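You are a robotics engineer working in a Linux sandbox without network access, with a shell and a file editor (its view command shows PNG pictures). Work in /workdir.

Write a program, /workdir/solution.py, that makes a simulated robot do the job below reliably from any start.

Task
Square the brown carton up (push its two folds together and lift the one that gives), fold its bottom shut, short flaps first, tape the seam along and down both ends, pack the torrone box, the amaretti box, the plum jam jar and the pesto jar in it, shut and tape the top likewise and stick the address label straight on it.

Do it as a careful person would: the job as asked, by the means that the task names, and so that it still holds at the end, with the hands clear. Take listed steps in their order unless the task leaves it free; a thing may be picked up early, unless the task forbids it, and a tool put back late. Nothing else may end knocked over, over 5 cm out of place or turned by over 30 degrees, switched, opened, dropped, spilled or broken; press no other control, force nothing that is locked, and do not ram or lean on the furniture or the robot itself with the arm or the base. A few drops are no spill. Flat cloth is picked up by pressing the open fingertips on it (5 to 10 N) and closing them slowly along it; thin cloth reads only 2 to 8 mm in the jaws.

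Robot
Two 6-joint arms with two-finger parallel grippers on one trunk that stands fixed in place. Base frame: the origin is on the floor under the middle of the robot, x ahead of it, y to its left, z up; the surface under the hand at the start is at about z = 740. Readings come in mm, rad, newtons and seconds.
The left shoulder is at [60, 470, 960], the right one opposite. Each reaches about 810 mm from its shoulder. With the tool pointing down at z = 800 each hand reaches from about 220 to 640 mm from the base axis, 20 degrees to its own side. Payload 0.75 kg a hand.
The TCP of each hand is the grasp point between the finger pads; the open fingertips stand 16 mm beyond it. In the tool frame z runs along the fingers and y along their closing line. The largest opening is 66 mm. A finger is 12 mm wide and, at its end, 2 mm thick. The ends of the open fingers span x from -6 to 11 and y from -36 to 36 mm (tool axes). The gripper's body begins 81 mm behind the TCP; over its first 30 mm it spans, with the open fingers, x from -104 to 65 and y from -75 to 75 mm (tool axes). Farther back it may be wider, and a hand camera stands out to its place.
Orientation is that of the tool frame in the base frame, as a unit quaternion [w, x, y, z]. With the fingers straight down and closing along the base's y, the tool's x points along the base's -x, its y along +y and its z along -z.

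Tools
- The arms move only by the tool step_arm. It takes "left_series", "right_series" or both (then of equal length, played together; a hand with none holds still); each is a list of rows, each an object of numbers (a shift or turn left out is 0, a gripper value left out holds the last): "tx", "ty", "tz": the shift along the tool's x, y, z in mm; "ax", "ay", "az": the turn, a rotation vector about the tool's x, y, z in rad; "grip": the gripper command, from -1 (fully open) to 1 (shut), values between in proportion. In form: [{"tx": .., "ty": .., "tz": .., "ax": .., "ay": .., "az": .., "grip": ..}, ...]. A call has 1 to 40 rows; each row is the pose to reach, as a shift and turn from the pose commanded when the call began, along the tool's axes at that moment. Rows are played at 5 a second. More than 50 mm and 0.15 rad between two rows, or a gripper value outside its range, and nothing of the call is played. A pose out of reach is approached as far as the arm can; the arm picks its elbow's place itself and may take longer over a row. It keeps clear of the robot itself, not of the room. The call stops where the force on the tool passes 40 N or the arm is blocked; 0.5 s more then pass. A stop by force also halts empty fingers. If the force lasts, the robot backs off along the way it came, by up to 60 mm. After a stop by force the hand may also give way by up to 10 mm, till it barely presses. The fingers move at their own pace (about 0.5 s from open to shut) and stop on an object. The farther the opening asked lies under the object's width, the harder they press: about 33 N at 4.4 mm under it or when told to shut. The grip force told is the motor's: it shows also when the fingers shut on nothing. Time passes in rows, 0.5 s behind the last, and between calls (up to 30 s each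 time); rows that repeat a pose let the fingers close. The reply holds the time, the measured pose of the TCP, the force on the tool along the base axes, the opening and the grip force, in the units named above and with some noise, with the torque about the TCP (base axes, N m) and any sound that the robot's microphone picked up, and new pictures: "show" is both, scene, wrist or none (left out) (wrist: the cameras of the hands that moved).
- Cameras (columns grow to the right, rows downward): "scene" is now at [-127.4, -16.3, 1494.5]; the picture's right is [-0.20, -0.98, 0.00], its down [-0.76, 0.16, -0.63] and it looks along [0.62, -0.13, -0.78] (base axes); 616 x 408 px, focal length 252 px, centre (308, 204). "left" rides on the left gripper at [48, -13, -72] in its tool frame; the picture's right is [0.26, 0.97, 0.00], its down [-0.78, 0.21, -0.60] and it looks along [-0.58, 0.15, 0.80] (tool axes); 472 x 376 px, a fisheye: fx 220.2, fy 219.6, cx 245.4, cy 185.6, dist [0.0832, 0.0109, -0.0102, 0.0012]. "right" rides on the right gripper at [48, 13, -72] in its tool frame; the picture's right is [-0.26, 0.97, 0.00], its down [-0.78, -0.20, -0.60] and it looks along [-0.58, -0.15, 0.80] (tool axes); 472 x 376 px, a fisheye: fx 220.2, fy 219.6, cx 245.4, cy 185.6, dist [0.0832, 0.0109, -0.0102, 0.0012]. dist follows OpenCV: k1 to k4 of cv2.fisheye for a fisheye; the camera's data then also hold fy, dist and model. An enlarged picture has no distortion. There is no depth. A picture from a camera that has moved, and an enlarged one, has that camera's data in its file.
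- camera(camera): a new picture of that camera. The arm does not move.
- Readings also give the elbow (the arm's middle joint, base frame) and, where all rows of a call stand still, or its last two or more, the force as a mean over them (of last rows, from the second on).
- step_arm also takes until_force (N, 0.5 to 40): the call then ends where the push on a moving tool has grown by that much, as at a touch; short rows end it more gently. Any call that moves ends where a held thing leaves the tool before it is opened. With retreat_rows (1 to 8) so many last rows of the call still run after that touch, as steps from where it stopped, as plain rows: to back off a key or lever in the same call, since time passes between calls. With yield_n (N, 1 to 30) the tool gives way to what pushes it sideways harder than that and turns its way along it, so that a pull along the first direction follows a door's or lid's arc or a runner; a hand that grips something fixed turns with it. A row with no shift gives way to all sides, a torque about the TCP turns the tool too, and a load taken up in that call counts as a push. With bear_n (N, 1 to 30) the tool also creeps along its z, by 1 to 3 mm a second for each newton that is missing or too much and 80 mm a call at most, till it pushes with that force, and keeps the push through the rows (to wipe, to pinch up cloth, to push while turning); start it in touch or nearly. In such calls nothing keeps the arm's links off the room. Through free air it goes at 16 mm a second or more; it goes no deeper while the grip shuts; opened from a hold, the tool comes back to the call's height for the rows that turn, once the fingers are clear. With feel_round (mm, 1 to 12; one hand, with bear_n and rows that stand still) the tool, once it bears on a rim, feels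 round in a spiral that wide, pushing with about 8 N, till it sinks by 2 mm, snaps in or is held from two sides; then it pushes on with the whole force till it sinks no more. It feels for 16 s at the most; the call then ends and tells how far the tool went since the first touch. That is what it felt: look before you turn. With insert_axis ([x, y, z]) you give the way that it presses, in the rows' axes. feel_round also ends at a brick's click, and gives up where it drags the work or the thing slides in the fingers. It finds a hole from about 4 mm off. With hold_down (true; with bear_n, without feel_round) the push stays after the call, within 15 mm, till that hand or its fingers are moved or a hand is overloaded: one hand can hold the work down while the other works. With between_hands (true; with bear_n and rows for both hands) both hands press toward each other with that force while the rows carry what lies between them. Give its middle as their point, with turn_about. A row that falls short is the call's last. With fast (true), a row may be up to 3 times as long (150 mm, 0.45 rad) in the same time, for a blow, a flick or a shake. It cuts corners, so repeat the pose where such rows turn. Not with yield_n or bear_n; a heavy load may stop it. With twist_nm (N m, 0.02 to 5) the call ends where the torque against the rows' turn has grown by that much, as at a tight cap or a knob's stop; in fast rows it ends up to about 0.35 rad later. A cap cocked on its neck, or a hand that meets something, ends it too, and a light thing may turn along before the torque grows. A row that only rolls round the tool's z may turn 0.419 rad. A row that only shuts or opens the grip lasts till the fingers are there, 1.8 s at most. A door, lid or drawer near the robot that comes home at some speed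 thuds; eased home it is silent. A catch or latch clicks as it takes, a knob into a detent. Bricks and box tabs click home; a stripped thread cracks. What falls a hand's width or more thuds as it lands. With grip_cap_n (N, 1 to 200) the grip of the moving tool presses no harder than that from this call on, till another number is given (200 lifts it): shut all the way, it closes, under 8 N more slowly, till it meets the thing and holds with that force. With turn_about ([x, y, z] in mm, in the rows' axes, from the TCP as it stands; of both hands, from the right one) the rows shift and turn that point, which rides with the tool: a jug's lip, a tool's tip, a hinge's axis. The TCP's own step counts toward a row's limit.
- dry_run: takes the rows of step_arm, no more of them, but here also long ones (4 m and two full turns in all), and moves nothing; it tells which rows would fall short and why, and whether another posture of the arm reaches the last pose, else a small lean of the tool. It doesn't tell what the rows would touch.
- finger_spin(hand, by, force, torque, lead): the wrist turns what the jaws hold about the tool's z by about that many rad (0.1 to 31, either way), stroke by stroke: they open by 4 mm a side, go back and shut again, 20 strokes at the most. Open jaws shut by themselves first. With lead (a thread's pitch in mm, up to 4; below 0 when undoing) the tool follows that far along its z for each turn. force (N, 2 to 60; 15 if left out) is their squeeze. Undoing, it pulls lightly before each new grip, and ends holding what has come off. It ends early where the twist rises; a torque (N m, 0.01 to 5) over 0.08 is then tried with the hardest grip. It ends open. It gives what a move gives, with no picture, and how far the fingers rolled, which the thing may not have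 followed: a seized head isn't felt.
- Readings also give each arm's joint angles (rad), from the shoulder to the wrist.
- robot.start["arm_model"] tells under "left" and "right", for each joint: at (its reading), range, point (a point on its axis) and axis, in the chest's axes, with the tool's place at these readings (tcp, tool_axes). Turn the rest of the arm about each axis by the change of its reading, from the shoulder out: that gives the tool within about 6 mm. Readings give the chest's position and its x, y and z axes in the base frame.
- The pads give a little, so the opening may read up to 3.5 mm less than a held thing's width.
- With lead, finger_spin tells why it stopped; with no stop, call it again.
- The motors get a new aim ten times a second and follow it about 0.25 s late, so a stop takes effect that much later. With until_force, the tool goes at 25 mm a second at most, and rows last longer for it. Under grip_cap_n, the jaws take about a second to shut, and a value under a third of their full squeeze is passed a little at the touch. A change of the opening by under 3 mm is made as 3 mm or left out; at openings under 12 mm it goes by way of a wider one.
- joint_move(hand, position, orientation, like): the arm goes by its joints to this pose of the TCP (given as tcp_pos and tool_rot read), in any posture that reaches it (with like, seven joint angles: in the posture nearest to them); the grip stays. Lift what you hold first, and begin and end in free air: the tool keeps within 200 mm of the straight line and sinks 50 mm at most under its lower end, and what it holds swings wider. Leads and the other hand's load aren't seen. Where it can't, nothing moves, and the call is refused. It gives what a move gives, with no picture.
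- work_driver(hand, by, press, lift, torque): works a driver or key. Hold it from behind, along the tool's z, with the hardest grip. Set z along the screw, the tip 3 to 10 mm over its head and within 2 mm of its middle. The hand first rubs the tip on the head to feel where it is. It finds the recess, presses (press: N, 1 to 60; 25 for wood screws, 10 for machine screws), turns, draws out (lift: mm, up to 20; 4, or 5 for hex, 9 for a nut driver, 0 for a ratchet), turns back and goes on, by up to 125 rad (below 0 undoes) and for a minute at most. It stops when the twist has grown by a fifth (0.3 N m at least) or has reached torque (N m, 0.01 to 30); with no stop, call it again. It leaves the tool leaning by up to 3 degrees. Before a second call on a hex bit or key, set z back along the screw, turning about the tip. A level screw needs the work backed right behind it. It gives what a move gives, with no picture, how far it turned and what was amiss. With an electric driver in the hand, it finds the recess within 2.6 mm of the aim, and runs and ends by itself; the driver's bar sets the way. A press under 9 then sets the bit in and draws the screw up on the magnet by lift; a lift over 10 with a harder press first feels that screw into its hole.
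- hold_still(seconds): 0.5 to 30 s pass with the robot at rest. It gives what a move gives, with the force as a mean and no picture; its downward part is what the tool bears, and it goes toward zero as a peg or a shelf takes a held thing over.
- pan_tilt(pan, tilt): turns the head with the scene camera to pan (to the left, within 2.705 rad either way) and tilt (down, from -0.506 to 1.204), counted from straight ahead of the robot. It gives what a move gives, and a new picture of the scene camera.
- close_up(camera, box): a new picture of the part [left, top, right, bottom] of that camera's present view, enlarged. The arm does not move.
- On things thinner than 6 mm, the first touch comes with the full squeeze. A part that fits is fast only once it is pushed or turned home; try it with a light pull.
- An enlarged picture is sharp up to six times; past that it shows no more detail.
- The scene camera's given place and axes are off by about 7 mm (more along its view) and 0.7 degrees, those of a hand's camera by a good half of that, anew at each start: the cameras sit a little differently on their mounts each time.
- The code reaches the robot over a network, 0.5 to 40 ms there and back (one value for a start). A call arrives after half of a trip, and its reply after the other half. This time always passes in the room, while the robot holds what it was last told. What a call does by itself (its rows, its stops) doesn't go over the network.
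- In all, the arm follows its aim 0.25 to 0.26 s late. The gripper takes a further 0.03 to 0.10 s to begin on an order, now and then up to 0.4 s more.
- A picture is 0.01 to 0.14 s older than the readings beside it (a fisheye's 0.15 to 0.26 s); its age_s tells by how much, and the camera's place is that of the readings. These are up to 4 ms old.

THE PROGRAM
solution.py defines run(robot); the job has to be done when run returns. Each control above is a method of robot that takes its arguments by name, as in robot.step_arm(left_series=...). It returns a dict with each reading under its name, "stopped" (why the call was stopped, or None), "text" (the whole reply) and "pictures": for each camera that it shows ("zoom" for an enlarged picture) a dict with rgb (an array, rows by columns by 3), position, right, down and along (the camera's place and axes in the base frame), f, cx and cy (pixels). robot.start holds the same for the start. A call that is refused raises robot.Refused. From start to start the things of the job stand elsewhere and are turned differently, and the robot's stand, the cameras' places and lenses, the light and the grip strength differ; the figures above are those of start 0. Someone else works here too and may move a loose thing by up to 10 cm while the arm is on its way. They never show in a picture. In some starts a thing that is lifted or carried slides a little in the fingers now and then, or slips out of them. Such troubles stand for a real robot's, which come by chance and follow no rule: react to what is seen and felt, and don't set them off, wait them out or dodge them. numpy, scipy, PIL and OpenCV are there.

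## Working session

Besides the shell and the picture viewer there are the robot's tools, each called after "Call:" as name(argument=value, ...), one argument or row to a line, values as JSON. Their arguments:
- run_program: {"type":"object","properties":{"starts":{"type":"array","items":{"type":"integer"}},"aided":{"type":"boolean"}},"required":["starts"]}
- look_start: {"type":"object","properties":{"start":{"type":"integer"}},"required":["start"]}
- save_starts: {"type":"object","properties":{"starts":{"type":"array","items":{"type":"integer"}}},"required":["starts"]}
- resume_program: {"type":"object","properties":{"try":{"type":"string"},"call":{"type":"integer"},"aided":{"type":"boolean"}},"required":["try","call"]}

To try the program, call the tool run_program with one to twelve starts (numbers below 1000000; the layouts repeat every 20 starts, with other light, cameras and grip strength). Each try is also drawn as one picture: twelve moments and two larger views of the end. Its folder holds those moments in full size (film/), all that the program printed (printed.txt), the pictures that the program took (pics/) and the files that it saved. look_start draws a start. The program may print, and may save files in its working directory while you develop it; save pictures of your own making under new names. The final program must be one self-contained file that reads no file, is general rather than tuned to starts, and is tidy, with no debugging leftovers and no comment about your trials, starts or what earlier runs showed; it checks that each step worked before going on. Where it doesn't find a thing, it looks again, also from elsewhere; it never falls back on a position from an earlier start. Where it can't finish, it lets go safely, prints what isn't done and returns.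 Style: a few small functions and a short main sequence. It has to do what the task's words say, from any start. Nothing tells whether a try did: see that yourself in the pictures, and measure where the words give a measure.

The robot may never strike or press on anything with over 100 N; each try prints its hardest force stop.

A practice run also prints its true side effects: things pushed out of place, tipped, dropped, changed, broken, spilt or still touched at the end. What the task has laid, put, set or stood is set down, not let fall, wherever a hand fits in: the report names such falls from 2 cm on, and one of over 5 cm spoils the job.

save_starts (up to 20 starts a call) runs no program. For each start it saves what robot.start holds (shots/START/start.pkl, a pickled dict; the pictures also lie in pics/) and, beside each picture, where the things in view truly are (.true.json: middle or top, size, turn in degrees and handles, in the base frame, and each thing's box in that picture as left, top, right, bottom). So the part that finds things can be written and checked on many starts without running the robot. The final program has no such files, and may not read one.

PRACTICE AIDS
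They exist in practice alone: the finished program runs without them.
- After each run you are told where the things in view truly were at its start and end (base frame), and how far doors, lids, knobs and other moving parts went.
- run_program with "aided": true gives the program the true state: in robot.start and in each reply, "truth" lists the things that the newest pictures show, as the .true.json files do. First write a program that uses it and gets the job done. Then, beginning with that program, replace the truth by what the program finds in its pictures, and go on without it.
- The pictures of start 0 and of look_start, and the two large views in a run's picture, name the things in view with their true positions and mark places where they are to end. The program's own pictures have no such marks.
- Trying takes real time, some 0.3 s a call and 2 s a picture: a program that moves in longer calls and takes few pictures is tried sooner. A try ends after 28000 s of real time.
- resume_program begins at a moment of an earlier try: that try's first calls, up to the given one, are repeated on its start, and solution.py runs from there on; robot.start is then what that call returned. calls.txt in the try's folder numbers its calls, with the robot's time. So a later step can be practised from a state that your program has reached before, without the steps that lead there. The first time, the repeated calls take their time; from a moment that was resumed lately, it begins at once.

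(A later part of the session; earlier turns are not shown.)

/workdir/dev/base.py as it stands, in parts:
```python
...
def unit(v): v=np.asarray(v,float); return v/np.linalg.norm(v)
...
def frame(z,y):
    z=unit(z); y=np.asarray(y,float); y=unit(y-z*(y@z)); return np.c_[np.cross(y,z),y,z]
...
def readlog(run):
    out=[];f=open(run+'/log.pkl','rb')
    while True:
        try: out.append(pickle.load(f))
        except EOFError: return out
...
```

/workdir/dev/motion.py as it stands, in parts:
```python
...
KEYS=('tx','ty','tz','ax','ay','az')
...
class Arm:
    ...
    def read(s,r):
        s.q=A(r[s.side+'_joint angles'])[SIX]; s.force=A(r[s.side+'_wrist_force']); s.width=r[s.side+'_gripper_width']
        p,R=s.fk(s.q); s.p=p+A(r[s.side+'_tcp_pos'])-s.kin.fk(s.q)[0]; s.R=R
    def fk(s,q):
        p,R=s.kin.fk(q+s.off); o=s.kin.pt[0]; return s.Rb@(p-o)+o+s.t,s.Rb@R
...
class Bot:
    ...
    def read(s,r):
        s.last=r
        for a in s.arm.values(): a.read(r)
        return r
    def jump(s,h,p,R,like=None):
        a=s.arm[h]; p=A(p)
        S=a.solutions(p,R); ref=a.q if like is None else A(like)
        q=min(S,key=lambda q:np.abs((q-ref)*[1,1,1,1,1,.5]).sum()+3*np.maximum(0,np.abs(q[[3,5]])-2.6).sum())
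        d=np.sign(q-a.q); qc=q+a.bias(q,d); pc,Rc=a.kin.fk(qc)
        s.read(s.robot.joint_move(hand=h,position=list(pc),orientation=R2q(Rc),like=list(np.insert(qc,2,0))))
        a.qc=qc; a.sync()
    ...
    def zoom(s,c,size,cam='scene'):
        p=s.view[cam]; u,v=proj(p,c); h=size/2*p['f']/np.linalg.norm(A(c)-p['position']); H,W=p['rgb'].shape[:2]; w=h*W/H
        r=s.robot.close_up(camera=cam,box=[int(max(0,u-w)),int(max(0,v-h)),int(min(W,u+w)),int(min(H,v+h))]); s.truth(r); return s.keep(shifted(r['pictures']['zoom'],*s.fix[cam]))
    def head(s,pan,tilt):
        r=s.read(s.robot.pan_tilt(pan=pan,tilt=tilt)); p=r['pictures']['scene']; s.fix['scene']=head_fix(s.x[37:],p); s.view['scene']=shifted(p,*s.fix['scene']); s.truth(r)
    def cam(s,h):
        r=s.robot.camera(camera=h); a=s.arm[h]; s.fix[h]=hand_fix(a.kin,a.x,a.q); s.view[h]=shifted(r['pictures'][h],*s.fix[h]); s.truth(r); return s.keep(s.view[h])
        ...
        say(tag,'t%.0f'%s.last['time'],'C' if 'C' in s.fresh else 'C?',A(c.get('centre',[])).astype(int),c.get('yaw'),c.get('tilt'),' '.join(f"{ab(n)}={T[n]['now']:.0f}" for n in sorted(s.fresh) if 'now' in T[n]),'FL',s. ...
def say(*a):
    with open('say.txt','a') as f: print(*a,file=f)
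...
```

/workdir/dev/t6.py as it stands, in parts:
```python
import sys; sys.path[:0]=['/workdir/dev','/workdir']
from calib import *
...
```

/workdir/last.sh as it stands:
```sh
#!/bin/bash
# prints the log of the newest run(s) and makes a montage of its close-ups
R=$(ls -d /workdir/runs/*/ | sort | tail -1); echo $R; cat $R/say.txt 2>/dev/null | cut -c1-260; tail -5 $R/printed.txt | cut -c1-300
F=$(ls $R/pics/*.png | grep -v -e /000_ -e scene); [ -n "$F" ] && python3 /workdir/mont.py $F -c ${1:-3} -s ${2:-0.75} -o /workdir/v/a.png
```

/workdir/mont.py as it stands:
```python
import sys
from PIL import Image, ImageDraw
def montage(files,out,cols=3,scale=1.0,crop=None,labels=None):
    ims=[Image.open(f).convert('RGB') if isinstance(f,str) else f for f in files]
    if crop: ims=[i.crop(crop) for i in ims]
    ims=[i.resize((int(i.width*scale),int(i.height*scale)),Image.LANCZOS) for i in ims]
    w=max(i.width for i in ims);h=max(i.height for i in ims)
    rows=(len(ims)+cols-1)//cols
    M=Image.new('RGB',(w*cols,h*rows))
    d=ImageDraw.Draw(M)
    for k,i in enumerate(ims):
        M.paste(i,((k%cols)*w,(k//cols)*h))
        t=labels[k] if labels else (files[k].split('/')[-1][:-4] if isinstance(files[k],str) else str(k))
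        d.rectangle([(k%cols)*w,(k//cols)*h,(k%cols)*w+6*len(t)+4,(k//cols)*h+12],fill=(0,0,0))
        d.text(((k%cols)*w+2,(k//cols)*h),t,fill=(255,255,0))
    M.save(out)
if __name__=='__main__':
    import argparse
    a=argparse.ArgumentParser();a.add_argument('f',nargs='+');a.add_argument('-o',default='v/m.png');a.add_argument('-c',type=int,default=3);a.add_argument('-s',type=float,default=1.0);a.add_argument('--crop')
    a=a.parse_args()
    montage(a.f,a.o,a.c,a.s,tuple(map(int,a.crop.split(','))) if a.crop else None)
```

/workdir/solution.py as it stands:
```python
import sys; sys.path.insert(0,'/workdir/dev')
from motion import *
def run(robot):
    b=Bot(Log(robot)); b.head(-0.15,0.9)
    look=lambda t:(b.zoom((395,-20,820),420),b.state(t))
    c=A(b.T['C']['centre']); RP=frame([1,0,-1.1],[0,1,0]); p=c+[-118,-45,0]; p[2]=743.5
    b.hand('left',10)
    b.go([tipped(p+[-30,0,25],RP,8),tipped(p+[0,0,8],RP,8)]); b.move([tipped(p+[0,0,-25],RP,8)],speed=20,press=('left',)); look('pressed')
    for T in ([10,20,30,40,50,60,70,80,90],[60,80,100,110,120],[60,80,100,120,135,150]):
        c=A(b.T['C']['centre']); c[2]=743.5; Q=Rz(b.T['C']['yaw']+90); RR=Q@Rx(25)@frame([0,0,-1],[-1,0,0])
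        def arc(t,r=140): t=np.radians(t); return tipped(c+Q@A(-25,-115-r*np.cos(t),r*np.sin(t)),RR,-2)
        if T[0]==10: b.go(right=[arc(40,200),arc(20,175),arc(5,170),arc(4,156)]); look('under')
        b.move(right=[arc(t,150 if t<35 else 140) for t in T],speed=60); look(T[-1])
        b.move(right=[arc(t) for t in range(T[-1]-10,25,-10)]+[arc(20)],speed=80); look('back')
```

Call:
resume_program(
  try="010_start14",
  call=23,
  aided=true,
)

```text
start 14: the program crashed; ended at 30 s after 1 calls; force stops 0; side effects: none; picture: runs/013_start14/film.png
truly, at the start (base frame, mm): brown carton middle [395.0, -20.0, 742.0], turned -90.0 degrees; torrone box middle [360.0, 195.0, 755.0], turned -89.0 degrees; brown carton inside top [345.0, -20.0, 823.0], turned -90.0 degrees; amaretti box middle [443.0, 190.0, 758.0], turned -89.0 degrees; plum jam jar middle [271.0, 140.0, 770.0], turned -75.0 degrees; pesto jar middle [370.0, 320.0, 770.0], turned 120.0 degrees; address label middle [555.0, 190.0, 815.0], turned -90.0 degrees; brown carton left bottom flap middle [303.0, 15.0, 748.0], turned to 0.0 degrees (shut 90.0, open 0.0); brown carton front bottom flap middle [299.0, -20.0, 742.0], turned to 0.0 degrees (shut 90.0, open 0.0); brown carton back bottom flap middle [299.0, -180.0, 751.0], turned to 0.0 degrees (shut 90.0, open 0.0); brown carton left wall middle [395.0, 15.0, 748.0], turned to 2.0 degrees (shut 90.0, open 0.0); brown carton back wall middle [395.0, -180.0, 751.0], turned to 178.0 degrees (shut 90.0, open 0.0); brown carton left top flap middle [487.0, 15.0, 748.0], turned to 0.0 degrees (shut 90.0, open 0.0); brown carton front top flap middle [491.0, -20.0, 742.0], turned to 0.0 degrees (shut 90.0, open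 0.0); label feeder middle [581.0, 190.0, 777.0], turned -90.0 degrees; brown carton back top flap middle [491.0, -180.0, 751.0], turned to 0.0 degrees (shut 90.0, open 0.0)
truly, at the end (base frame, mm): torrone box middle [360.0, 195.0, 755.0], turned -89.0 degrees; brown carton inside top [347.0, -1.0, 823.0], turned -82.0 degrees; amaretti box middle [443.0, 190.0, 758.0], turned -89.0 degrees; plum jam jar middle [270.0, 143.0, 770.0], turned -77.0 degrees; pesto jar middle [370.0, 320.0, 770.0], turned 120.0 degrees; address label middle [555.0, 190.0, 815.0], turned -90.0 degrees; brown carton front bottom flap middle [301.0, -7.0, 742.0], turned to 0.6 degrees (shut 90.0, open 0.0); brown carton left bottom flap middle [299.0, 30.0, 762.0], turned to 0.2 degrees (shut 90.0, open 0.0); brown carton back bottom flap middle [322.0, -162.0, 779.0], turned to 0.0 degrees (shut 90.0, open 0.0); brown carton right bottom flap middle [332.0, -198.0, 759.0], turned to -0.0 degrees (shut 90.0, open 0.0); brown carton back wall middle [418.0, -148.0, 779.0], turned to 167.8 degrees (shut 90.0, open 0.0); brown carton right wall middle [423.0, -185.0, 759.0], turned to 12.2 degrees (shut 90.0, open 0.0); brown carton left wall middle [391.0, 43.0, 762.0], turned to 12.2 degrees (shut 90.0, open 0.0); brown carton right top flap middle [515.0, -172.0, 759.0], turned to -0.0 degrees (shut 90.0, open 0.0); brown carton back top flap middle [513.0, -135.0, 779.0], turned to 0.1 degrees (shut 90.0, open 0.0); red tape gun middle [419.0, -396.0, 769.0], turned 10.0 degrees
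truly, parts that move: brown carton left bottom flap turns from 90 (shut) to 0 (open) degrees: 0 at the start, 0 to 0.2 on the way, 0.2 at the end; brown carton front bottom flap turns from 90 (shut) to 0 (open) degrees: 0 at the start, 0 to 0.6 on the way, 0.6 at the end; brown carton back bottom flap turns from 90 (shut) to 0 (open) degrees: 0 at the start, 0 to 0 on the way, 0 at the end; brown carton left wall turns from 90 (shut) to 0 (open) degrees: 2 at the start, 2 to 12.2 on the way, 12.2 at the end; brown carton back wall turns from 90 (shut) to 0 (open) degrees: 178 at the start, 167.8 to 178 on the way, 167.8 at the end; brown carton left top flap turns from 90 (shut) to 0 (open) degrees: 0 at the start, 0 to 0 on the way, 0 at the end; brown carton front top flap turns from 90 (shut) to 0 (open) degrees: 0 at the start, 0 to 0 on the way, 0 at the end; brown carton back top flap turns from 90 (shut) to 0 (open) degrees: 0 at the start, 0 to 0.1 on the way, 0.1 at the end
Traceback (most recent call last):
  File "solution.py", line 6, in run
    c=A(b.T['C']['centre']); RP=frame([1,0,-1.1],[0,1,0]); p=c+[-118,-45,0]; p[2]=743.5
        ~~~^^^^^
KeyError: 'C'
```

```bash
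cd /workdir && ./last.sh 4 0.55
```

```text
/workdir/runs/013_start14/
  File "solution.py", line 6, in run
    c=A(b.T['C']['centre']); RP=frame([1,0,-1.1],[0,1,0]); p=c+[-118,-45,0]; p[2]=743.5
        ~~~^^^^^
KeyError: 'C'
```

```bash
cd /workdir && python3 - <<'E'
import json,glob
f=sorted(glob.glob('runs/012_start14/pics/*.true.json'))
print(f[-3:])
import sys; sys.path.insert(0,'dev')
from base import *
L=readlog('runs/011_start14')
for n,kw,r in L:
    if r and r.get('truth'): T=r['truth']
for t in T: print(t)
E
sed -i "s/b=Bot(Log(robot)); b.head(-0.15,0.9)/b=Bot(Log(robot)); b.head(-0.15,0.9); b.T['C']={'centre':[396,6,742],'yaw':-82}/" solution.py
```

```text
[]
{'name': 'brown carton', 'centre': [393.0, 47.0, 742.0], 'size': [230.0, 111.0, 4.0], 'yaw': -83.0, 'tilt': 0, 'foot_top_z': [740.0, 743.0]}
{'name': 'torrone box', 'centre': [355.0, 226.0, 755.0], 'size': [130.0, 45.0, 30.0], 'yaw': -83.0, 'tilt': 0, 'foot_top_z': [740.0, 770.0]}
{'name': 'brown carton inside', 'top': [344.0, 41.0, 823.0], 'size': [218.0, 148.0], 'yaw': -83.0}
{'name': 'amaretti box', 'centre': [440.0, 227.0, 758.0], 'size': [110.0, 55.0, 36.0], 'yaw': -83.0, 'tilt': 0, 'foot_top_z': [740.0, 776.0]}
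{'name': 'plum jam jar', 'centre': [265.0, 174.0, 770.0], 'size': [54.0, 54.0, 60.0], 'yaw': -72.0, 'tilt': 0, 'foot_top_z': [740.0, 800.0]}
{'name': 'pesto jar', 'centre': [370.0, 320.0, 770.0], 'size': [54.0, 54.0, 60.0], 'yaw': 120.0, 'tilt': 0, 'foot_top_z': [740.0, 800.0]}
{'name': 'address label', 'centre': [555.0, 190.0, 815.0], 'size': [76.0, 114.0, 0.0], 'yaw': -90.0, 'tilt': 0, 'foot_top_z': [814.0, 816.0]}
{'name': 'brown carton back bottom flap', 'centre': [316.0, -113.0, 800.0], 'handles': [[288.0, -154.0, 800.0]], 'moves': 'turns', 'axis': [0.12, -0.99, 0.0], 'pivot': [356.0, -108.0, 800.0], 'now': 0.0, 'shut_open': [90.0, 0.0]}
{'name': 'brown carton front bottom flap', 'centre': [298.0, 36.0, 742.0], 'handles': [[261.0, 69.0, 742.0]], 'moves': 'turns', 'axis': [-0.12, 0.99, 0.0], 'pivot': [338.0, 41.0, 742.0], 'now': 0.2, 'shut_open': [90.0, 0.0]}
{'name': 'brown carton right bottom flap', 'centre': [325.0, -153.0, 769.0], 'handles': [[290.0, -133.0, 760.0]], 'moves': 'turns', 'axis': [-0.11, 0.93, -0.34], 'pivot': [365.0, -148.0, 769.0], 'now': -0.1, 'shut_open': [90.0, 0.0]}
{'name': 'brown carton left bottom flap', 'centre': [296.0, 76.0, 772.0], 'handles': [[267.0, 48.0, 781.0]], 'moves': 'turns', 'axis': [0.11, -0.93, 0.34], 'pivot': [337.0, 81.0, 773.0], 'now': 0.9, 'shut_open': [90.0, 0.0]}
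{'name': 'brown carton back wall', 'centre': [411.0, -102.0, 800.0], 'moves': 'turns', 'axis': [-0.99, -0.12, 0.0], 'pivot': [426.0, -216.0, 798.0], 'now': 160.0, 'shut_open': [90.0, 0.0]}
{'name': 'red tape gun', 'centre': [419.0, -396.0, 769.0], 'size': [307.0, 125.0, 58.0], 'yaw': 10.0, 'tilt': 0, 'foot_top_z': [740.0, 798.0], 'handles': [[330.0, -429.0, 769.0]]}
{'name': 'brown carton back top flap', 'centre': [507.0, -90.0, 800.0], 'handles': [[539.0, -86.0, 800.0]], 'moves': 'turns', 'axis': [-0.12, 0.99, 0.0], 'pivot': [467.0, -95.0, 800.0], 'now': 0.1, 'shut_open': [90.0, 0.0]}
{'name': 'brown carton left wall', 'centre': [388.0, 88.0, 773.0], 'moves': 'turns', 'axis': [-0.99, -0.12, 0.0], 'pivot': [397.0, 12.0, 799.0], 'now': 20.0, 'shut_open': [90.0, 0.0]}
{'name': 'brown carton front top flap', 'centre': [489.0, 59.0, 742.0], 'handles': [[521.0, 63.0, 742.0]], 'moves': 'turns', 'axis': [0.12, -0.99, 0.0], 'pivot': [448.0, 54.0, 742.0], 'now': 0.4, 'shut_open': [90.0, 0.0]}
```

Call:
resume_program(
  try="010_start14",
  call=23,
  aided=true,
)

```text
start 14: the program ran to its end; ended at 70 s after 23 calls; force stops 0; side effects: gift carton back is still touched; picture: runs/014_start14/film.png
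truly, at the start (base frame, mm): brown carton middle [395.0, -20.0, 742.0], turned -90.0 degrees; torrone box middle [360.0, 195.0, 755.0], turned -89.0 degrees; brown carton inside top [345.0, -20.0, 823.0], turned -90.0 degrees; amaretti box middle [443.0, 190.0, 758.0], turned -89.0 degrees; plum jam jar middle [271.0, 140.0, 770.0], turned -75.0 degrees; pesto jar middle [370.0, 320.0, 770.0], turned 120.0 degrees; address label middle [555.0, 190.0, 815.0], turned -90.0 degrees; brown carton left bottom flap middle [303.0, 15.0, 748.0], turned to 0.0 degrees (shut 90.0, open 0.0); brown carton front bottom flap middle [299.0, -20.0, 742.0], turned to 0.0 degrees (shut 90.0, open 0.0); brown carton back bottom flap middle [299.0, -180.0, 751.0], turned to 0.0 degrees (shut 90.0, open 0.0); brown carton left wall middle [395.0, 15.0, 748.0], turned to 2.0 degrees (shut 90.0, open 0.0); brown carton back wall middle [395.0, -180.0, 751.0], turned to 178.0 degrees (shut 90.0, open 0.0); brown carton left top flap middle [487.0, 15.0, 748.0], turned to 0.0 degrees (shut 90.0, open 0.0); brown carton front top flap middle [491.0, -20.0, 742.0], turned to 0.0 degrees (shut 90.0, open 0.0); label feeder middle [581.0, 190.0, 777.0], turned -90.0 degrees; brown carton back top flap middle [491.0, -180.0, 751.0], turned to 0.0 degrees (shut 90.0, open 0.0)
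truly, at the end (base frame, mm): brown carton middle [394.0, 49.0, 742.0], turned -84.0 degrees; torrone box middle [354.0, 227.0, 755.0], turned -83.0 degrees; brown carton inside top [345.0, 43.0, 823.0], turned -84.0 degrees; amaretti box middle [441.0, 228.0, 758.0], turned -84.0 degrees; plum jam jar middle [265.0, 176.0, 770.0], turned -73.0 degrees; pesto jar middle [370.0, 321.0, 770.0], turned 119.0 degrees; address label middle [555.0, 190.0, 815.0], turned -90.0 degrees; brown carton right wall middle [415.0, -143.0, 761.0], turned to 13.9 degrees (shut 90.0, open 0.0); brown carton right bottom flap middle [323.0, -153.0, 761.0], turned to -0.1 degrees (shut 90.0, open 0.0); brown carton back wall middle [411.0, -106.0, 784.0], turned to 166.1 degrees (shut 90.0, open 0.0); brown carton back bottom flap middle [315.0, -116.0, 784.0], turned to 0.0 degrees (shut 90.0, open 0.0); brown carton front bottom flap middle [298.0, 38.0, 742.0], turned to 0.4 degrees (shut 90.0, open 0.0); brown carton right top flap middle [507.0, -133.0, 761.0], turned to -0.0 degrees (shut 90.0, open 0.0); brown carton left bottom flap middle [298.0, 76.0, 765.0], turned to 0.4 degrees (shut 90.0, open 0.0); brown carton back top flap middle [507.0, -95.0, 784.0], turned to 0.1 degrees (shut 90.0, open 0.0); red tape gun middle [419.0, -396.0, 769.0], turned 10.0 degrees
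truly, parts that move: brown carton left bottom flap turns from 90 (shut) to 0 (open) degrees: 0 at the start, 0 to 1.5 on the way, 0.4 at the end; brown carton front bottom flap turns from 90 (shut) to 0 (open) degrees: 0 at the start, 0 to 0.6 on the way, 0.4 at the end; brown carton back bottom flap turns from 90 (shut) to 0 (open) degrees: 0 at the start, 0 to 0 on the way, 0 at the end; brown carton left wall turns from 90 (shut) to 0 (open) degrees: 2 at the start, 2 to 73.3 on the way, 14.1 at the end; brown carton back wall turns from 90 (shut) to 0 (open) degrees: 178 at the start, 106.7 to 178 on the way, 166.1 at the end; brown carton left top flap turns from 90 (shut) to 0 (open) degrees: 0 at the start, 0 to 0.7 on the way, 0.5 at the end; brown carton front top flap turns from 90 (shut) to 0 (open) degrees: 0 at the start, 0 to 0.7 on the way, 0.4 at the end; brown carton back top flap turns from 90 (shut) to 0 (open) degrees: 0 at the start, 0 to 0.1 on the way, 0.1 at the end
```

```bash
cd /workdir && ./last.sh 4 0.55
```

```text
/workdir/runs/014_start14/
pressed t34 C? [396   6 742] -82 None kBf=0 ktf=0 kw=168 fBf=1 lBf=0 lw=12 rBf=-0 rtf=-0 rw=12 FL [ 0. -3.  5.] FR [ 0. -0. -2.]
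under t37 C? [396   6 742] -82 None kBf=0 ktf=0 kw=168 fBf=1 lBf=0 lw=12 rBf=-0 rtf=-0 rw=12 FL [ 1. -2.  5.] FR [-6. -2.  2.]
90 t43 C [396  48 742] -83.0 0 kBf=0 ktf=0 kw=107 fBf=1 lBf=2 lw=73 rBf=-0 rtf=-0 rw=73 FL [-2. -2.  3.] FR [-6. -8. -0.]
back t46 C [394  48 742] -84.0 0 kBf=0 ktf=0 kw=159 fBf=0 lBf=1 rBf=-0 rtf=-0 rw=21 FL [ 0. -2.  4.] FR [1. 1. 3.]
120 t52 C [394  49 742] -84.0 0 kBf=0 ktf=0 kw=159 fBf=0 lBf=1 ltf=1 lw=21 rBf=-0 rw=21 FL [-0. -2.  4.] FR [-5. -7.  1.]
back t57 C [394  49 742] -84.0 0 kBf=0 ktf=0 kw=166 fBf=0 lBf=0 rBf=-0 rtf=-0 rw=14 FL [ 0. -1.  5.] FR [1. 1. 3.]
150 t64 C [394  49 742] -84.0 0 kBf=0 ktf=0 kw=166 fBf=0 lBf=0 ltf=0 lw=14 rBf=-0 rw=14 FL [ 1. -1.  4.] FR [-6. -9.  1.]
back t70 C [394  49 742] -84.0 0 kBf=0 ktf=0 kw=166 fBf=0 lBf=0 rBf=-0 rtf=-0 rw=14 FL [ 1. -2.  4.] FR [1. 2. 3.]
```

```bash
cd /workdir && python3 - <<'E'
import sys; sys.path.insert(0,'dev')
from motion import *
L=readlog('runs/014_start14')
x=pickle.load(open('state/x14.pkl','rb')); m=pickle.load(open('state/m14.pkl','rb'))
for n,kw,r in L[:9]:
    if r and 'left_tcp_pos' in r:
        a=Arm('left',r,m,x[3:20]); print(n,list(kw),a.p+a.R@A(8,0,16),a.q.round(2).tolist(),r['left_wrist_force'],r.get('stopped'),r['text'][:150].replace('\n','|'))
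E
```

```text
start [] [232.1 -38.3 802.7] [1.52, 0.81, 1.32, -0.84, 1.12, 1.92] [-1.0, 3.2, 4.3] None time: 28.5|left_tcp_pos: [222.9, -43.8, 817.2]|left_tool_rot: [0.36, 0.01, 0.933, -0.002]|left_wrist_force: [-1.0, 3.2, 4.3]|left_wrist_torque: [0.0, 
pan_tilt ['pan', 'tilt'] [232.1 -38.3 802.7] [1.52, 0.81, 1.32, -0.84, 1.12, 1.92] [-0.8, 2.1, 4.5] None time: 29.5|left_tcp_pos: [222.9, -43.8, 817.2]|left_tool_rot: [0.36, 0.01, 0.933, -0.002]|left_wrist_force: [-0.8, 2.1, 4.5]|left_wrist_torque: [-0.05
step_arm ['left_series'] [232.6 -38.4 803.1] [1.52, 0.81, 1.32, -0.84, 1.12, 1.92] [-0.1, 2.6, 4.3] None time: 30.6|left_tcp_pos: [223.4, -44.0, 817.5]|left_tool_rot: [0.362, 0.01, 0.932, -0.001]|left_wrist_force: [-0.1, 2.6, 4.3]|left_mean force: [-0.42,
step_arm ['left_series'] [232.7 -38.7 803. ] [1.52, 0.81, 1.32, -0.84, 1.12, 1.92] [-1.2, -3.0, 4.3] None time: 31.4|left_tcp_pos: [223.5, -44.2, 817.4]|left_tool_rot: [0.362, 0.011, 0.932, -0.003]|left_wrist_force: [-1.2, -3.0, 4.3]|left_wrist_torque: [0.
step_arm ['left_series'] [232.8 -38.8 803. ] [1.52, 0.81, 1.32, -0.84, 1.12, 1.92] [-0.7, -3.1, 4.6] None time: 32.1|left_tcp_pos: [223.5, -44.3, 817.4]|left_tool_rot: [0.362, 0.011, 0.932, -0.003]|left_wrist_force: [-0.7, -3.1, 4.6]|left_wrist_torque: [0.
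step_arm ['left_series'] [232.8 -38.8 803. ] [1.52, 0.81, 1.32, -0.84, 1.12, 1.92] [-0.2, -3.9, 5.2] None time: 32.9|left_tcp_pos: [223.5, -44.3, 817.4]|left_tool_rot: [0.362, 0.011, 0.932, -0.004]|left_wrist_force: [-0.2, -3.9, 5.2]|left_wrist_torque: [0.
step_arm ['left_series'] [232.8 -38.8 803. ] [1.52, 0.81, 1.32, -0.84, 1.12, 1.92] [-1.4, -2.9, 5.5] None time: 33.6|left_tcp_pos: [223.5, -44.3, 817.4]|left_tool_rot: [0.362, 0.011, 0.932, -0.004]|left_wrist_force: [-1.4, -2.9, 5.5]|left_wrist_torque: [0.
step_arm ['left_series'] [232.8 -38.8 803. ] [1.52, 0.81, 1.32, -0.84, 1.12, 1.92] [0.1, -2.7, 4.6] None time: 34.3|left_tcp_pos: [223.5, -44.3, 817.4]|left_tool_rot: [0.362, 0.01, 0.932, -0.003]|left_wrist_force: [0.1, -2.7, 4.6]|left_wrist_torque: [0.0,
```

View /workdir/v/a.png

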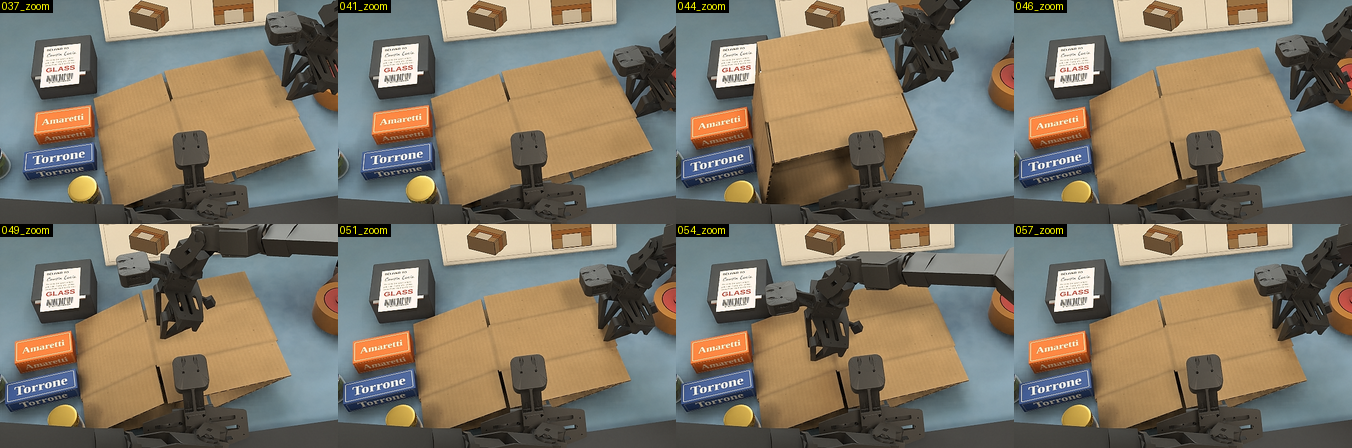

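```bash
cd /workdir && python3 - <<'E'
import sys; sys.path.insert(0,'dev')
from motion import *
L=readlog('runs/014_start14')
print(L[5][2]['text']); print(L[5][2].keys())
E
cat > solution.py <<'E'
import sys; sys.path.insert(0,'/workdir/dev')
from motion import *
def run(robot):
    b=Bot(Log(robot))
    b.jump('right',(280,-560,1080),DOWN)
    for name,R in (('down',DOWN),('down180',Rz(180)@DOWN),('down90',Rz(90)@DOWN),('fwd45',frame([1,0,-1],[0,1,0])),('fwd30',frame([1,0,-1.73],[0,1,0])),('fwd60',frame([1.73,0,-1],[0,1,0])),('fwd90',frame([1,0,0],[0,1,0]))):
      for y in (0,250):
        try: b.jump('left',(430,y,950),R)
        except Exception as e: say(name,y,'no',str(e)[:100]); continue
        a=b.L; p0,R0=a.kin.fk(a.qc)
        for z in (765,850,900):
            xs=list(range(440,100,-10))
            rows=[dict(zip(KEYS,map(float,np.r_[R0.T@(A(x,y,z)-p0),0,0,0]))) for x in xs]
            r=robot.dry_run(left_series=rows); say(name,y,z,r['text'][:330].replace('\n','|'))
E
```

```text
time: 32.9
left_tcp_pos: [223.5, -44.3, 817.4]
left_tool_rot: [0.362, 0.011, 0.932, -0.004]
left_wrist_force: [-0.2, -3.9, 5.2]
left_wrist_torque: [0.02, 0.49, -0.12]
left_gripper_width: 10.2
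left_finger_force: 0.2
left_joint angles: [1.515, 0.81, 0.0, 1.321, -0.845, 1.121, 1.92]
left_elbow: [74.0, 212.0, 1124.0]
left hand out of reach, approached as far as the arm can: row 1 (row 1: the arm would meet the robot's body; short by 22.0 mm and 0.0 rad)
right_tcp_pos: [366.9, -231.2, 887.0]
right_tool_rot: [-0.149, 0.704, -0.675, -0.162]
right_wrist_force: [0.9, 0.1, -1.3]
right_wrist_torque: [-0.05, -0.04, 0.09]
right_gripper_width: 30.1
right_finger_force: 0.0
right_joint angles: [0.457, 0.161, 0.0, 2.049, 0.562, 0.834, -1.52]
right_elbow: [156.0, -423.1, 1247.0]
left joints allow a turn about the tool's z of: [0.0, 0.0]
chest position: [-0.0, -0.0, 960.0]
chest axes: [[1.0, 0.0, 0.0], [0.0, 1.0, 0.0], [0.0, 0.0, 1.0]]
head pan, tilt: [-0.15, 0.901]
dict_keys(['stopped', 'text', 'time', 'left_tcp_pos', 'left_tool_rot', 'left_wrist_force', 'left_wrist_torque', 'left_gripper_width', 'left_finger_force', 'left_joint angles', 'left_elbow', 'left hand out of reach, approached as far as the arm can', 'right_tcp_pos', 'right_tool_rot', 'right_wrist_force', 'right_wrist_torque', 'right_gripper_width', 'right_finger_force', 'right_joint angles', 'right_elbow', "left joints allow a turn about the tool's z of", 'chest position', 'chest axes', 'head pan, tilt', 'truth', 'pictures'])
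```

Call:
run_program(
  starts=[14],
  aided=true,
)

```text
start 14: the program ran to its end; ended at 28 s after 45 calls; force stops 0; side effects: none; picture: runs/015_start14/film.png
truly, at the start (base frame, mm): brown carton middle [395.0, -20.0, 742.0], turned -90.0 degrees; torrone box middle [360.0, 195.0, 755.0], turned -89.0 degrees; brown carton inside top [345.0, -20.0, 823.0], turned -90.0 degrees; amaretti box middle [443.0, 190.0, 758.0], turned -89.0 degrees; plum jam jar middle [271.0, 140.0, 770.0], turned -75.0 degrees; pesto jar middle [370.0, 320.0, 770.0], turned 120.0 degrees; address label middle [555.0, 190.0, 815.0], turned -90.0 degrees; brown carton left bottom flap middle [303.0, 15.0, 748.0], turned to 0.0 degrees (shut 90.0, open 0.0); brown carton front bottom flap middle [299.0, -20.0, 742.0], turned to 0.0 degrees (shut 90.0, open 0.0); brown carton back bottom flap middle [299.0, -180.0, 751.0], turned to 0.0 degrees (shut 90.0, open 0.0); brown carton left wall middle [395.0, 15.0, 748.0], turned to 2.0 degrees (shut 90.0, open 0.0); brown carton back wall middle [395.0, -180.0, 751.0], turned to 178.0 degrees (shut 90.0, open 0.0); brown carton left top flap middle [487.0, 15.0, 748.0], turned to 0.0 degrees (shut 90.0, open 0.0); brown carton front top flap middle [491.0, -20.0, 742.0], turned to 0.0 degrees (shut 90.0, open 0.0); label feeder middle [581.0, 190.0, 777.0], turned -90.0 degrees; brown carton back top flap middle [491.0, -180.0, 751.0], turned to 0.0 degrees (shut 90.0, open 0.0)
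truly, at the end (base frame, mm): brown carton middle [395.0, -20.0, 742.0], turned -90.0 degrees; torrone box middle [360.0, 195.0, 755.0], turned -89.0 degrees; brown carton inside top [345.0, -20.0, 823.0], turned -90.0 degrees; amaretti box middle [443.0, 190.0, 758.0], turned -89.0 degrees; plum jam jar middle [271.0, 140.0, 770.0], turned -75.0 degrees; pesto jar middle [370.0, 320.0, 770.0], turned 120.0 degrees; address label middle [555.0, 190.0, 815.0], turned -90.0 degrees; label feeder middle [581.0, 190.0, 777.0], turned -90.0 degrees; brown carton left wall middle [395.0, 15.0, 748.0], turned to 2.0 degrees (shut 90.0, open 0.0); brown carton left top flap middle [487.0, 15.0, 748.0], turned to 0.0 degrees (shut 90.0, open 0.0); brown carton left bottom flap middle [303.0, 15.0, 748.0], turned to 0.0 degrees (shut 90.0, open 0.0); brown carton front top flap middle [491.0, -20.0, 742.0], turned to 0.0 degrees (shut 90.0, open 0.0); brown carton front bottom flap middle [299.0, -20.0, 742.0], turned to 0.0 degrees (shut 90.0, open 0.0); red tape gun middle [419.0, -396.0, 769.0], turned 10.0 degrees
truly, parts that move: brown carton left bottom flap turns from 90 (shut) to 0 (open) degrees: 0 at the start, 0 to 0 on the way, 0 at the end; brown carton front bottom flap turns from 90 (shut) to 0 (open) degrees: 0 at the start, 0 to 0 on the way, 0 at the end; brown carton back bottom flap turns from 90 (shut) to 0 (open) degrees: 0 at the start, 0 to 0 on the way, 0 at the end; brown carton left wall turns from 90 (shut) to 0 (open) degrees: 2 at the start, 2 to 2 on the way, 2 at the end; brown carton back wall turns from 90 (shut) to 0 (open) degrees: 178 at the start, 178 to 178 on the way, 178 at the end; brown carton left top flap turns from 90 (shut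) to 0 (open) degrees: 0 at the start, 0 to 0 on the way, 0 at the end; brown carton front top flap turns from 90 (shut) to 0 (open) degrees: 0 at the start, 0 to 0 on the way, 0 at the end; brown carton back top flap turns from 90 (shut) to 0 (open) degrees: 0 at the start, 0 to 0 on the way, 0 at the end
```

```bash
cd /workdir && cat $(ls -d runs/*/ | sort | tail -1)/say.txt | cut -c1-240
```

```text
down 0 no min() iterable argument is empty
down 250 765 left hand would fall short: row 22, 23, 24, 25, 26, 27, 28, 29, 30, 31, 32, 33, 34 (row 22: the arm would meet the robot's body; short by 8.0 mm and 0.0 rad; no clear posture reaches the last pose from here)
down 250 850 left hand would fall short: row 27, 28, 29, 30, 31, 32, 33, 34 (row 27: the arm would meet the robot's body; short by 6.0 mm and 0.0 rad; no clear posture reaches the last pose from here)
down 250 900 every row is in reach
down180 0 no min() iterable argument is empty
down180 250 765 left hand would fall short: row 25, 26, 27, 28, 29, 30, 31, 32, 33, 34 (row 25: the arm would meet the robot's body; short by 8.0 mm and 0.0 rad; no clear posture reaches the last pose from here)
down180 250 850 left hand would fall short: row 28, 29, 30, 31, 32, 33, 34 (row 28: the arm would meet the robot's body; short by 10.0 mm and 0.0 rad; no clear posture reaches the last pose from here)
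down180 250 900 every row is in reach
down90 0 no min() iterable argument is empty
down90 250 765 left hand would fall short: row 20, 21, 22, 23, 24, 25, 26, 27, 28, 29, 30, 31, 32, 33, 34 (row 20: the arm would meet the robot's body; short by 5.0 mm and 0.0 rad; no clear posture reaches the last pose from here)
down90 250 850 left hand would fall short: row 24, 25, 26, 27, 28, 29, 30, 31, 32, 33, 34 (row 24: the arm would meet the robot's body; short by 4.0 mm and 0.0 rad; no clear posture reaches the last pose from here)
down90 250 900 every row is in reach
fwd45 0 765 left hand would fall short: row 15, 16, 17, 18, 19, 20, 21, 22, 23, 24, 25, 26, 27, 28, 29, 30, 31, 32, 33, 34 (row 15: the arm would meet the robot's body; short by 9.0 mm and 0.0 rad; no clear posture reaches the last pose fro
fwd45 0 850 left hand would fall short: row 28, 29, 30, 31, 32, 33, 34 (row 28: the arm would meet the robot's body; short by 6.0 mm and 0.0 rad; no clear posture reaches the last pose from here)
fwd45 0 900 every row is in reach
fwd45 250 765 left hand would fall short: row 15, 16, 17, 18, 19, 20, 21, 22, 23, 24, 25, 26, 27, 28, 29, 30, 31, 32, 33, 34 (row 15: the arm would meet the robot's body; short by 5.0 mm and 0.0 rad; no clear posture reaches the last pose f
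fwd45 250 850 left hand would fall short: row 28, 29, 30, 31, 32, 33, 34 (row 28: the arm would meet the robot's body; short by 8.0 mm and 0.0 rad; no clear posture reaches the last pose from here)
fwd45 250 900 every row is in reach
fwd30 0 765 left hand would fall short: row 18, 19, 20, 21, 22, 23, 24, 25, 26, 27, 28, 29, 30, 31, 32, 33, 34 (row 18: the arm would meet the robot's body; short by 8.0 mm and 0.0 rad; no clear posture reaches the last pose from here)
fwd30 0 850 left hand would fall short: row 28, 29, 30, 31, 32, 33, 34 (row 28: the arm would meet the robot's body; short by 10.0 mm and 0.0 rad; no clear posture reaches the last pose from here)
fwd30 0 900 every row is in reach
fwd30 250 765 left hand would fall short: row 18, 19, 20, 21, 22, 23, 24, 25, 26, 27, 28, 29, 30, 31, 32, 33, 34 (row 18: the arm would meet the robot's body; short by 9.0 mm and 0.0 rad; no clear posture reaches the last pose from here)
fwd30 250 850 left hand would fall short: row 28, 29, 30, 31, 32, 33, 34 (row 28: the arm would meet the robot's body; short by 10.0 mm and 0.0 rad; no clear posture reaches the last pose from here)
fwd30 250 900 every row is in reach
fwd60 0 765 left hand would fall short: row 9, 10, 11, 12, 13, 14, 15, 16, 17, 18, 19, 20, 21, 22, 23, 24, 25, 26, 27, 28, 29, 30, 31, 32, 33, 34 (row 9: the arm would meet the robot's body; short by 5.0 mm and 0.0 rad; no clear posture rea
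fwd60 0 850 left hand would fall short: row 18, 19, 20, 21, 22, 23, 24, 25, 26, 27, 28, 29, 30, 31, 32, 33, 34 (row 18: the arm would meet the robot's body; short by 12.0 mm and 0.0 rad; no clear posture reaches the last pose from here)
fwd60 0 900 every row is in reach
fwd60 250 765 left hand would fall short: row 9, 10, 11, 12, 13, 14, 15, 16, 17, 18, 19, 20, 21, 22, 23, 24, 25, 26, 27, 28, 29, 30, 31, 32, 33, 34 (row 9: joint 6 at its end (1 is at the shoulder); short by 10.0 mm and 0.0 rad; no clear po
fwd60 250 850 left hand would fall short: row 18, 19, 20, 21, 22, 23, 24, 25, 26, 27, 28, 29, 30, 31, 32, 33, 34 (row 18: the arm would meet the robot's body; short by 12.0 mm and 0.0 rad; no clear posture reaches the last pose from here)
fwd60 250 900 every row is in reach
fwd90 0 765 left hand would fall short: row 1, 2, 3, 4, 5, 6, 7, 8, 9, 10, 11, 12, 13, 14, 15, 16, 17, 18, 19, 20, 21, 22, 23, 24, 25, 26, 27, 28, 29, 30, 31, 32, 33, 34 (row 1: joint 2 at its end (1 is at the shoulder); short by 21.0 mm an
fwd90 0 850 left hand would fall short: row 6, 7, 8, 9, 10, 11, 12, 13, 14, 15, 16, 17, 18, 19, 20, 21, 22, 23, 24, 25, 26, 27, 28, 29, 30, 31, 32, 33, 34 (row 6: the arm would meet the robot's body; short by 6.0 mm and 0.0 rad; no clear po
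fwd90 0 900 left hand would fall short: row 20, 21, 22, 23, 24, 25, 26, 27, 28, 29, 30, 31, 32, 33, 34 (row 20: the arm would meet the robot's body; short by 10.0 mm and 0.0 rad; no clear posture reaches the last pose from here; it does wit
fwd90 250 765 left hand would fall short: row 1, 2, 3, 4, 5, 6, 7, 8, 9, 10, 11, 12, 13, 14, 15, 16, 17, 18, 19, 20, 21, 22, 23, 24, 25, 26, 27, 28, 29, 30, 31, 32, 33, 34 (row 1: joint 6 at its end (1 is at the shoulder); short by 74.0 mm 
fwd90 250 850 left hand would fall short: row 3, 4, 5, 6, 7, 8, 9, 10, 11, 12, 13, 14, 15, 16, 17, 18, 19, 20, 21, 22, 23, 24, 25, 26, 27, 28, 29, 30, 31, 32, 33, 34 (row 3: joint 6 at its end (1 is at the shoulder); short by 7.0 mm and 0.0
fwd90 250 900 left hand would fall short: row 20, 21, 22, 23, 24, 25, 26, 27, 28, 29, 30, 31, 32, 33, 34 (row 20: the arm would meet the robot's body; short by 10.0 mm and 0.0 rad; no clear posture reaches the last pose from here; it does w
```

```bash
cd /workdir
python3 - <<'E'
import re
s=open('dev/motion.py').read()
s=s.replace("""        for a in s.arm.values(): a.read(r)
        return r""","""        for a in s.arm.values(): a.read(r)
        for k in r:
            if 'reach' in k or 'sound' in k: say('  !',k,r[k])
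        if r.get('stopped'): say('  stopped:',r['stopped'])
        return r""")
s=s.replace("""def say(*a):""","""def eye_pose(h,eye,at,up):
    \"\"\"TCP pose that puts the hand camera at eye, looking at at, picture's up toward up\"\"\"
    sg=1 if h=='left' else -1; C=np.c_[unit([.26*sg,.97,0]),unit([-.78,.21*sg,-.6]),unit([-.58,.15*sg,.8])]; C=Rot.from_matrix(C).as_matrix()
    R=frame(A(at)-A(eye),-A(up))@C.T; return A(eye)-R@A(48,-13*sg,-72),R
def say(*a):""")
open('dev/motion.py','w').write(s)
E
cat > solution.py <<'E'
import sys; sys.path.insert(0,'/workdir/dev')
from motion import *
def run(robot):
    b=Bot(Log(robot)); b.head(-0.6,0.9); g=b.T['red tape gun']; c=A(g['centre']); Q=Rz(g['yaw']); say(g)
    b.jump('left',(280,480,1080),DOWN)
    G=lambda *x:c+Q@A(*x)
    for eye,at,up,size in ((G(0,0,330),G(0,0,0),Q@A(0,1,0),330),(G(110,0,230),G(110,0,0),Q@A(0,1,0),150),(G(-90,-20,230),G(-90,-20,0),Q@A(0,1,0),170),(G(120,-170,140),G(120,0,0),A(0,0,1),150),(G(120,170,160),G(120,0,0),A(0,0,1),150),(G(-30,-220,170),G(-30,0,0),A(0,0,1),260)):
        try: b.jump('right',*eye_pose('right',eye,at,up))
        except Exception as e: say('no',e); continue
        b.read(b.robot.hold_still(seconds=0.5)); b.cam('right'); b.zoom(at,size,'right')
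E
```

```text
(no output)
```

Call:
run_program(
  starts=[14],
  aided=true,
)

```text
start 14: the program crashed; ended at 2 s after 1 calls; force stops 0; side effects: none; picture: runs/016_start14/film.png
truly, at the start (base frame, mm): brown carton middle [395.0, -20.0, 742.0], turned -90.0 degrees; torrone box middle [360.0, 195.0, 755.0], turned -89.0 degrees; brown carton inside top [345.0, -20.0, 823.0], turned -90.0 degrees; amaretti box middle [443.0, 190.0, 758.0], turned -89.0 degrees; plum jam jar middle [271.0, 140.0, 770.0], turned -75.0 degrees; pesto jar middle [370.0, 320.0, 770.0], turned 120.0 degrees; address label middle [555.0, 190.0, 815.0], turned -90.0 degrees; brown carton left bottom flap middle [303.0, 15.0, 748.0], turned to 0.0 degrees (shut 90.0, open 0.0); brown carton front bottom flap middle [299.0, -20.0, 742.0], turned to 0.0 degrees (shut 90.0, open 0.0); brown carton back bottom flap middle [299.0, -180.0, 751.0], turned to 0.0 degrees (shut 90.0, open 0.0); brown carton left wall middle [395.0, 15.0, 748.0], turned to 2.0 degrees (shut 90.0, open 0.0); brown carton back wall middle [395.0, -180.0, 751.0], turned to 178.0 degrees (shut 90.0, open 0.0); brown carton left top flap middle [487.0, 15.0, 748.0], turned to 0.0 degrees (shut 90.0, open 0.0); brown carton front top flap middle [491.0, -20.0, 742.0], turned to 0.0 degrees (shut 90.0, open 0.0); label feeder middle [581.0, 190.0, 777.0], turned -90.0 degrees; brown carton back top flap middle [491.0, -180.0, 751.0], turned to 0.0 degrees (shut 90.0, open 0.0)
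truly, at the end (base frame, mm): brown carton middle [395.0, -20.0, 742.0], turned -90.0 degrees; torrone box middle [360.0, 195.0, 755.0], turned -89.0 degrees; brown carton inside top [345.0, -20.0, 823.0], turned -90.0 degrees; amaretti box middle [443.0, 190.0, 758.0], turned -89.0 degrees; plum jam jar middle [271.0, 140.0, 770.0], turned -75.0 degrees; pesto jar middle [370.0, 320.0, 770.0], turned 120.0 degrees; address label middle [555.0, 190.0, 815.0], turned -90.0 degrees; brown carton left bottom flap middle [303.0, 15.0, 748.0], turned to 0.0 degrees (shut 90.0, open 0.0); brown carton front bottom flap middle [299.0, -20.0, 742.0], turned to 0.0 degrees (shut 90.0, open 0.0); brown carton back bottom flap middle [299.0, -180.0, 751.0], turned to 0.0 degrees (shut 90.0, open 0.0); brown carton left wall middle [395.0, 15.0, 748.0], turned to 2.0 degrees (shut 90.0, open 0.0); brown carton back wall middle [395.0, -180.0, 751.0], turned to 178.0 degrees (shut 90.0, open 0.0); brown carton left top flap middle [487.0, 15.0, 748.0], turned to 0.0 degrees (shut 90.0, open 0.0); brown carton front top flap middle [491.0, -20.0, 742.0], turned to 0.0 degrees (shut 90.0, open 0.0); label feeder middle [581.0, 190.0, 777.0], turned -90.0 degrees; brown carton back top flap middle [491.0, -180.0, 751.0], turned to 0.0 degrees (shut 90.0, open 0.0)
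truly, parts that move: brown carton left bottom flap turns from 90 (shut) to 0 (open) degrees: 0 at the start, 0 to 0 on the way, 0 at the end; brown carton front bottom flap turns from 90 (shut) to 0 (open) degrees: 0 at the start, 0 to 0 on the way, 0 at the end; brown carton back bottom flap turns from 90 (shut) to 0 (open) degrees: 0 at the start, 0 to 0 on the way, 0 at the end; brown carton left wall turns from 90 (shut) to 0 (open) degrees: 2 at the start, 2 to 2 on the way, 2 at the end; brown carton back wall turns from 90 (shut) to 0 (open) degrees: 178 at the start, 178 to 178 on the way, 178 at the end; brown carton left top flap turns from 90 (shut) to 0 (open) degrees: 0 at the start, 0 to 0 on the way, 0 at the end; brown carton front top flap turns from 90 (shut) to 0 (open) degrees: 0 at the start, 0 to 0 on the way, 0 at the end; brown carton back top flap turns from 90 (shut) to 0 (open) degrees: 0 at the start, 0 to 0 on the way, 0 at the end
Traceback (most recent call last):
  File "solution.py", line 4, in run
    b=Bot(Log(robot)); b.head(-0.6,0.9); g=b.T['red tape gun']; c=A(g['centre']); Q=Rz(g['yaw']); say(g)
                                           ~~~^^^^^^^^^^^^^^^^
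KeyError: 'red tape gun'
```

```bash
cd /workdir && R=$(ls -d runs/*/ | sort | tail -1); cat $R/say.txt; python3 mont.py $R/pics/*zoom.png -c 3 -s 1 -o v/a.png
```

```text
cat: runs/016_start14//say.txt: No such file or directory
Traceback (most recent call last):
  File "/workdir/mont.py", line 21, in <module>
    montage(a.f,a.o,a.c,a.s,tuple(map(int,a.crop.split(','))) if a.crop else None)
    ~~~~~~~^^^^^^^^^^^^^^^^^^^^^^^^^^^^^^^^^^^^^^^^^^^^^^^^^^^^^^^^^^^^^^^^^^^^^^^
  File "/workdir/mont.py", line 4, in montage
    ims=[Image.open(f).convert('RGB') if isinstance(f,str) else f for f in files]
         ~~~~~~~~~~^^^
FileNotFoundError: [Errno 2] No such file or directory: 'runs/016_start14//pics/*zoom.png'
```

View /workdir/v/a.png

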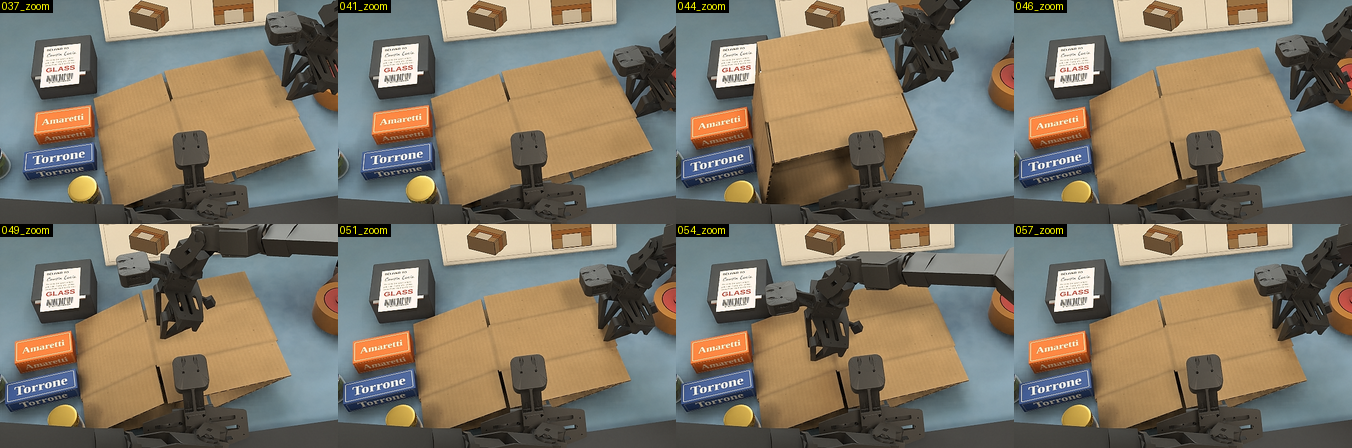

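```bash
cd /workdir && cat > last.sh <<'E'
#!/bin/bash
# prints the log of the newest run and makes a montage of its close-ups: last.sh cols scale [pattern]
rm -f /workdir/v/a.png
R=$(ls -d /workdir/runs/*/ | sort | tail -1); echo $R; cat $R/say.txt 2>/dev/null | cut -c1-260; tail -5 $R/printed.txt | cut -c1-300
F=$(ls $R/pics/*.png | grep -v -e /000_ -e scene | grep -e "${3:-png}"); [ -n "$F" ] && python3 /workdir/mont.py $F -c ${1:-3} -s ${2:-0.75} -o /workdir/v/a.png
E
sed -i "s/b=Bot(Log(robot)); b.head(-0.6,0.9);/b=Bot(Log(robot)); b.jump('right',(250,-700,1080),DOWN); b.head(-0.6,0.9);/" solution.py
```

```text
(no output)
```

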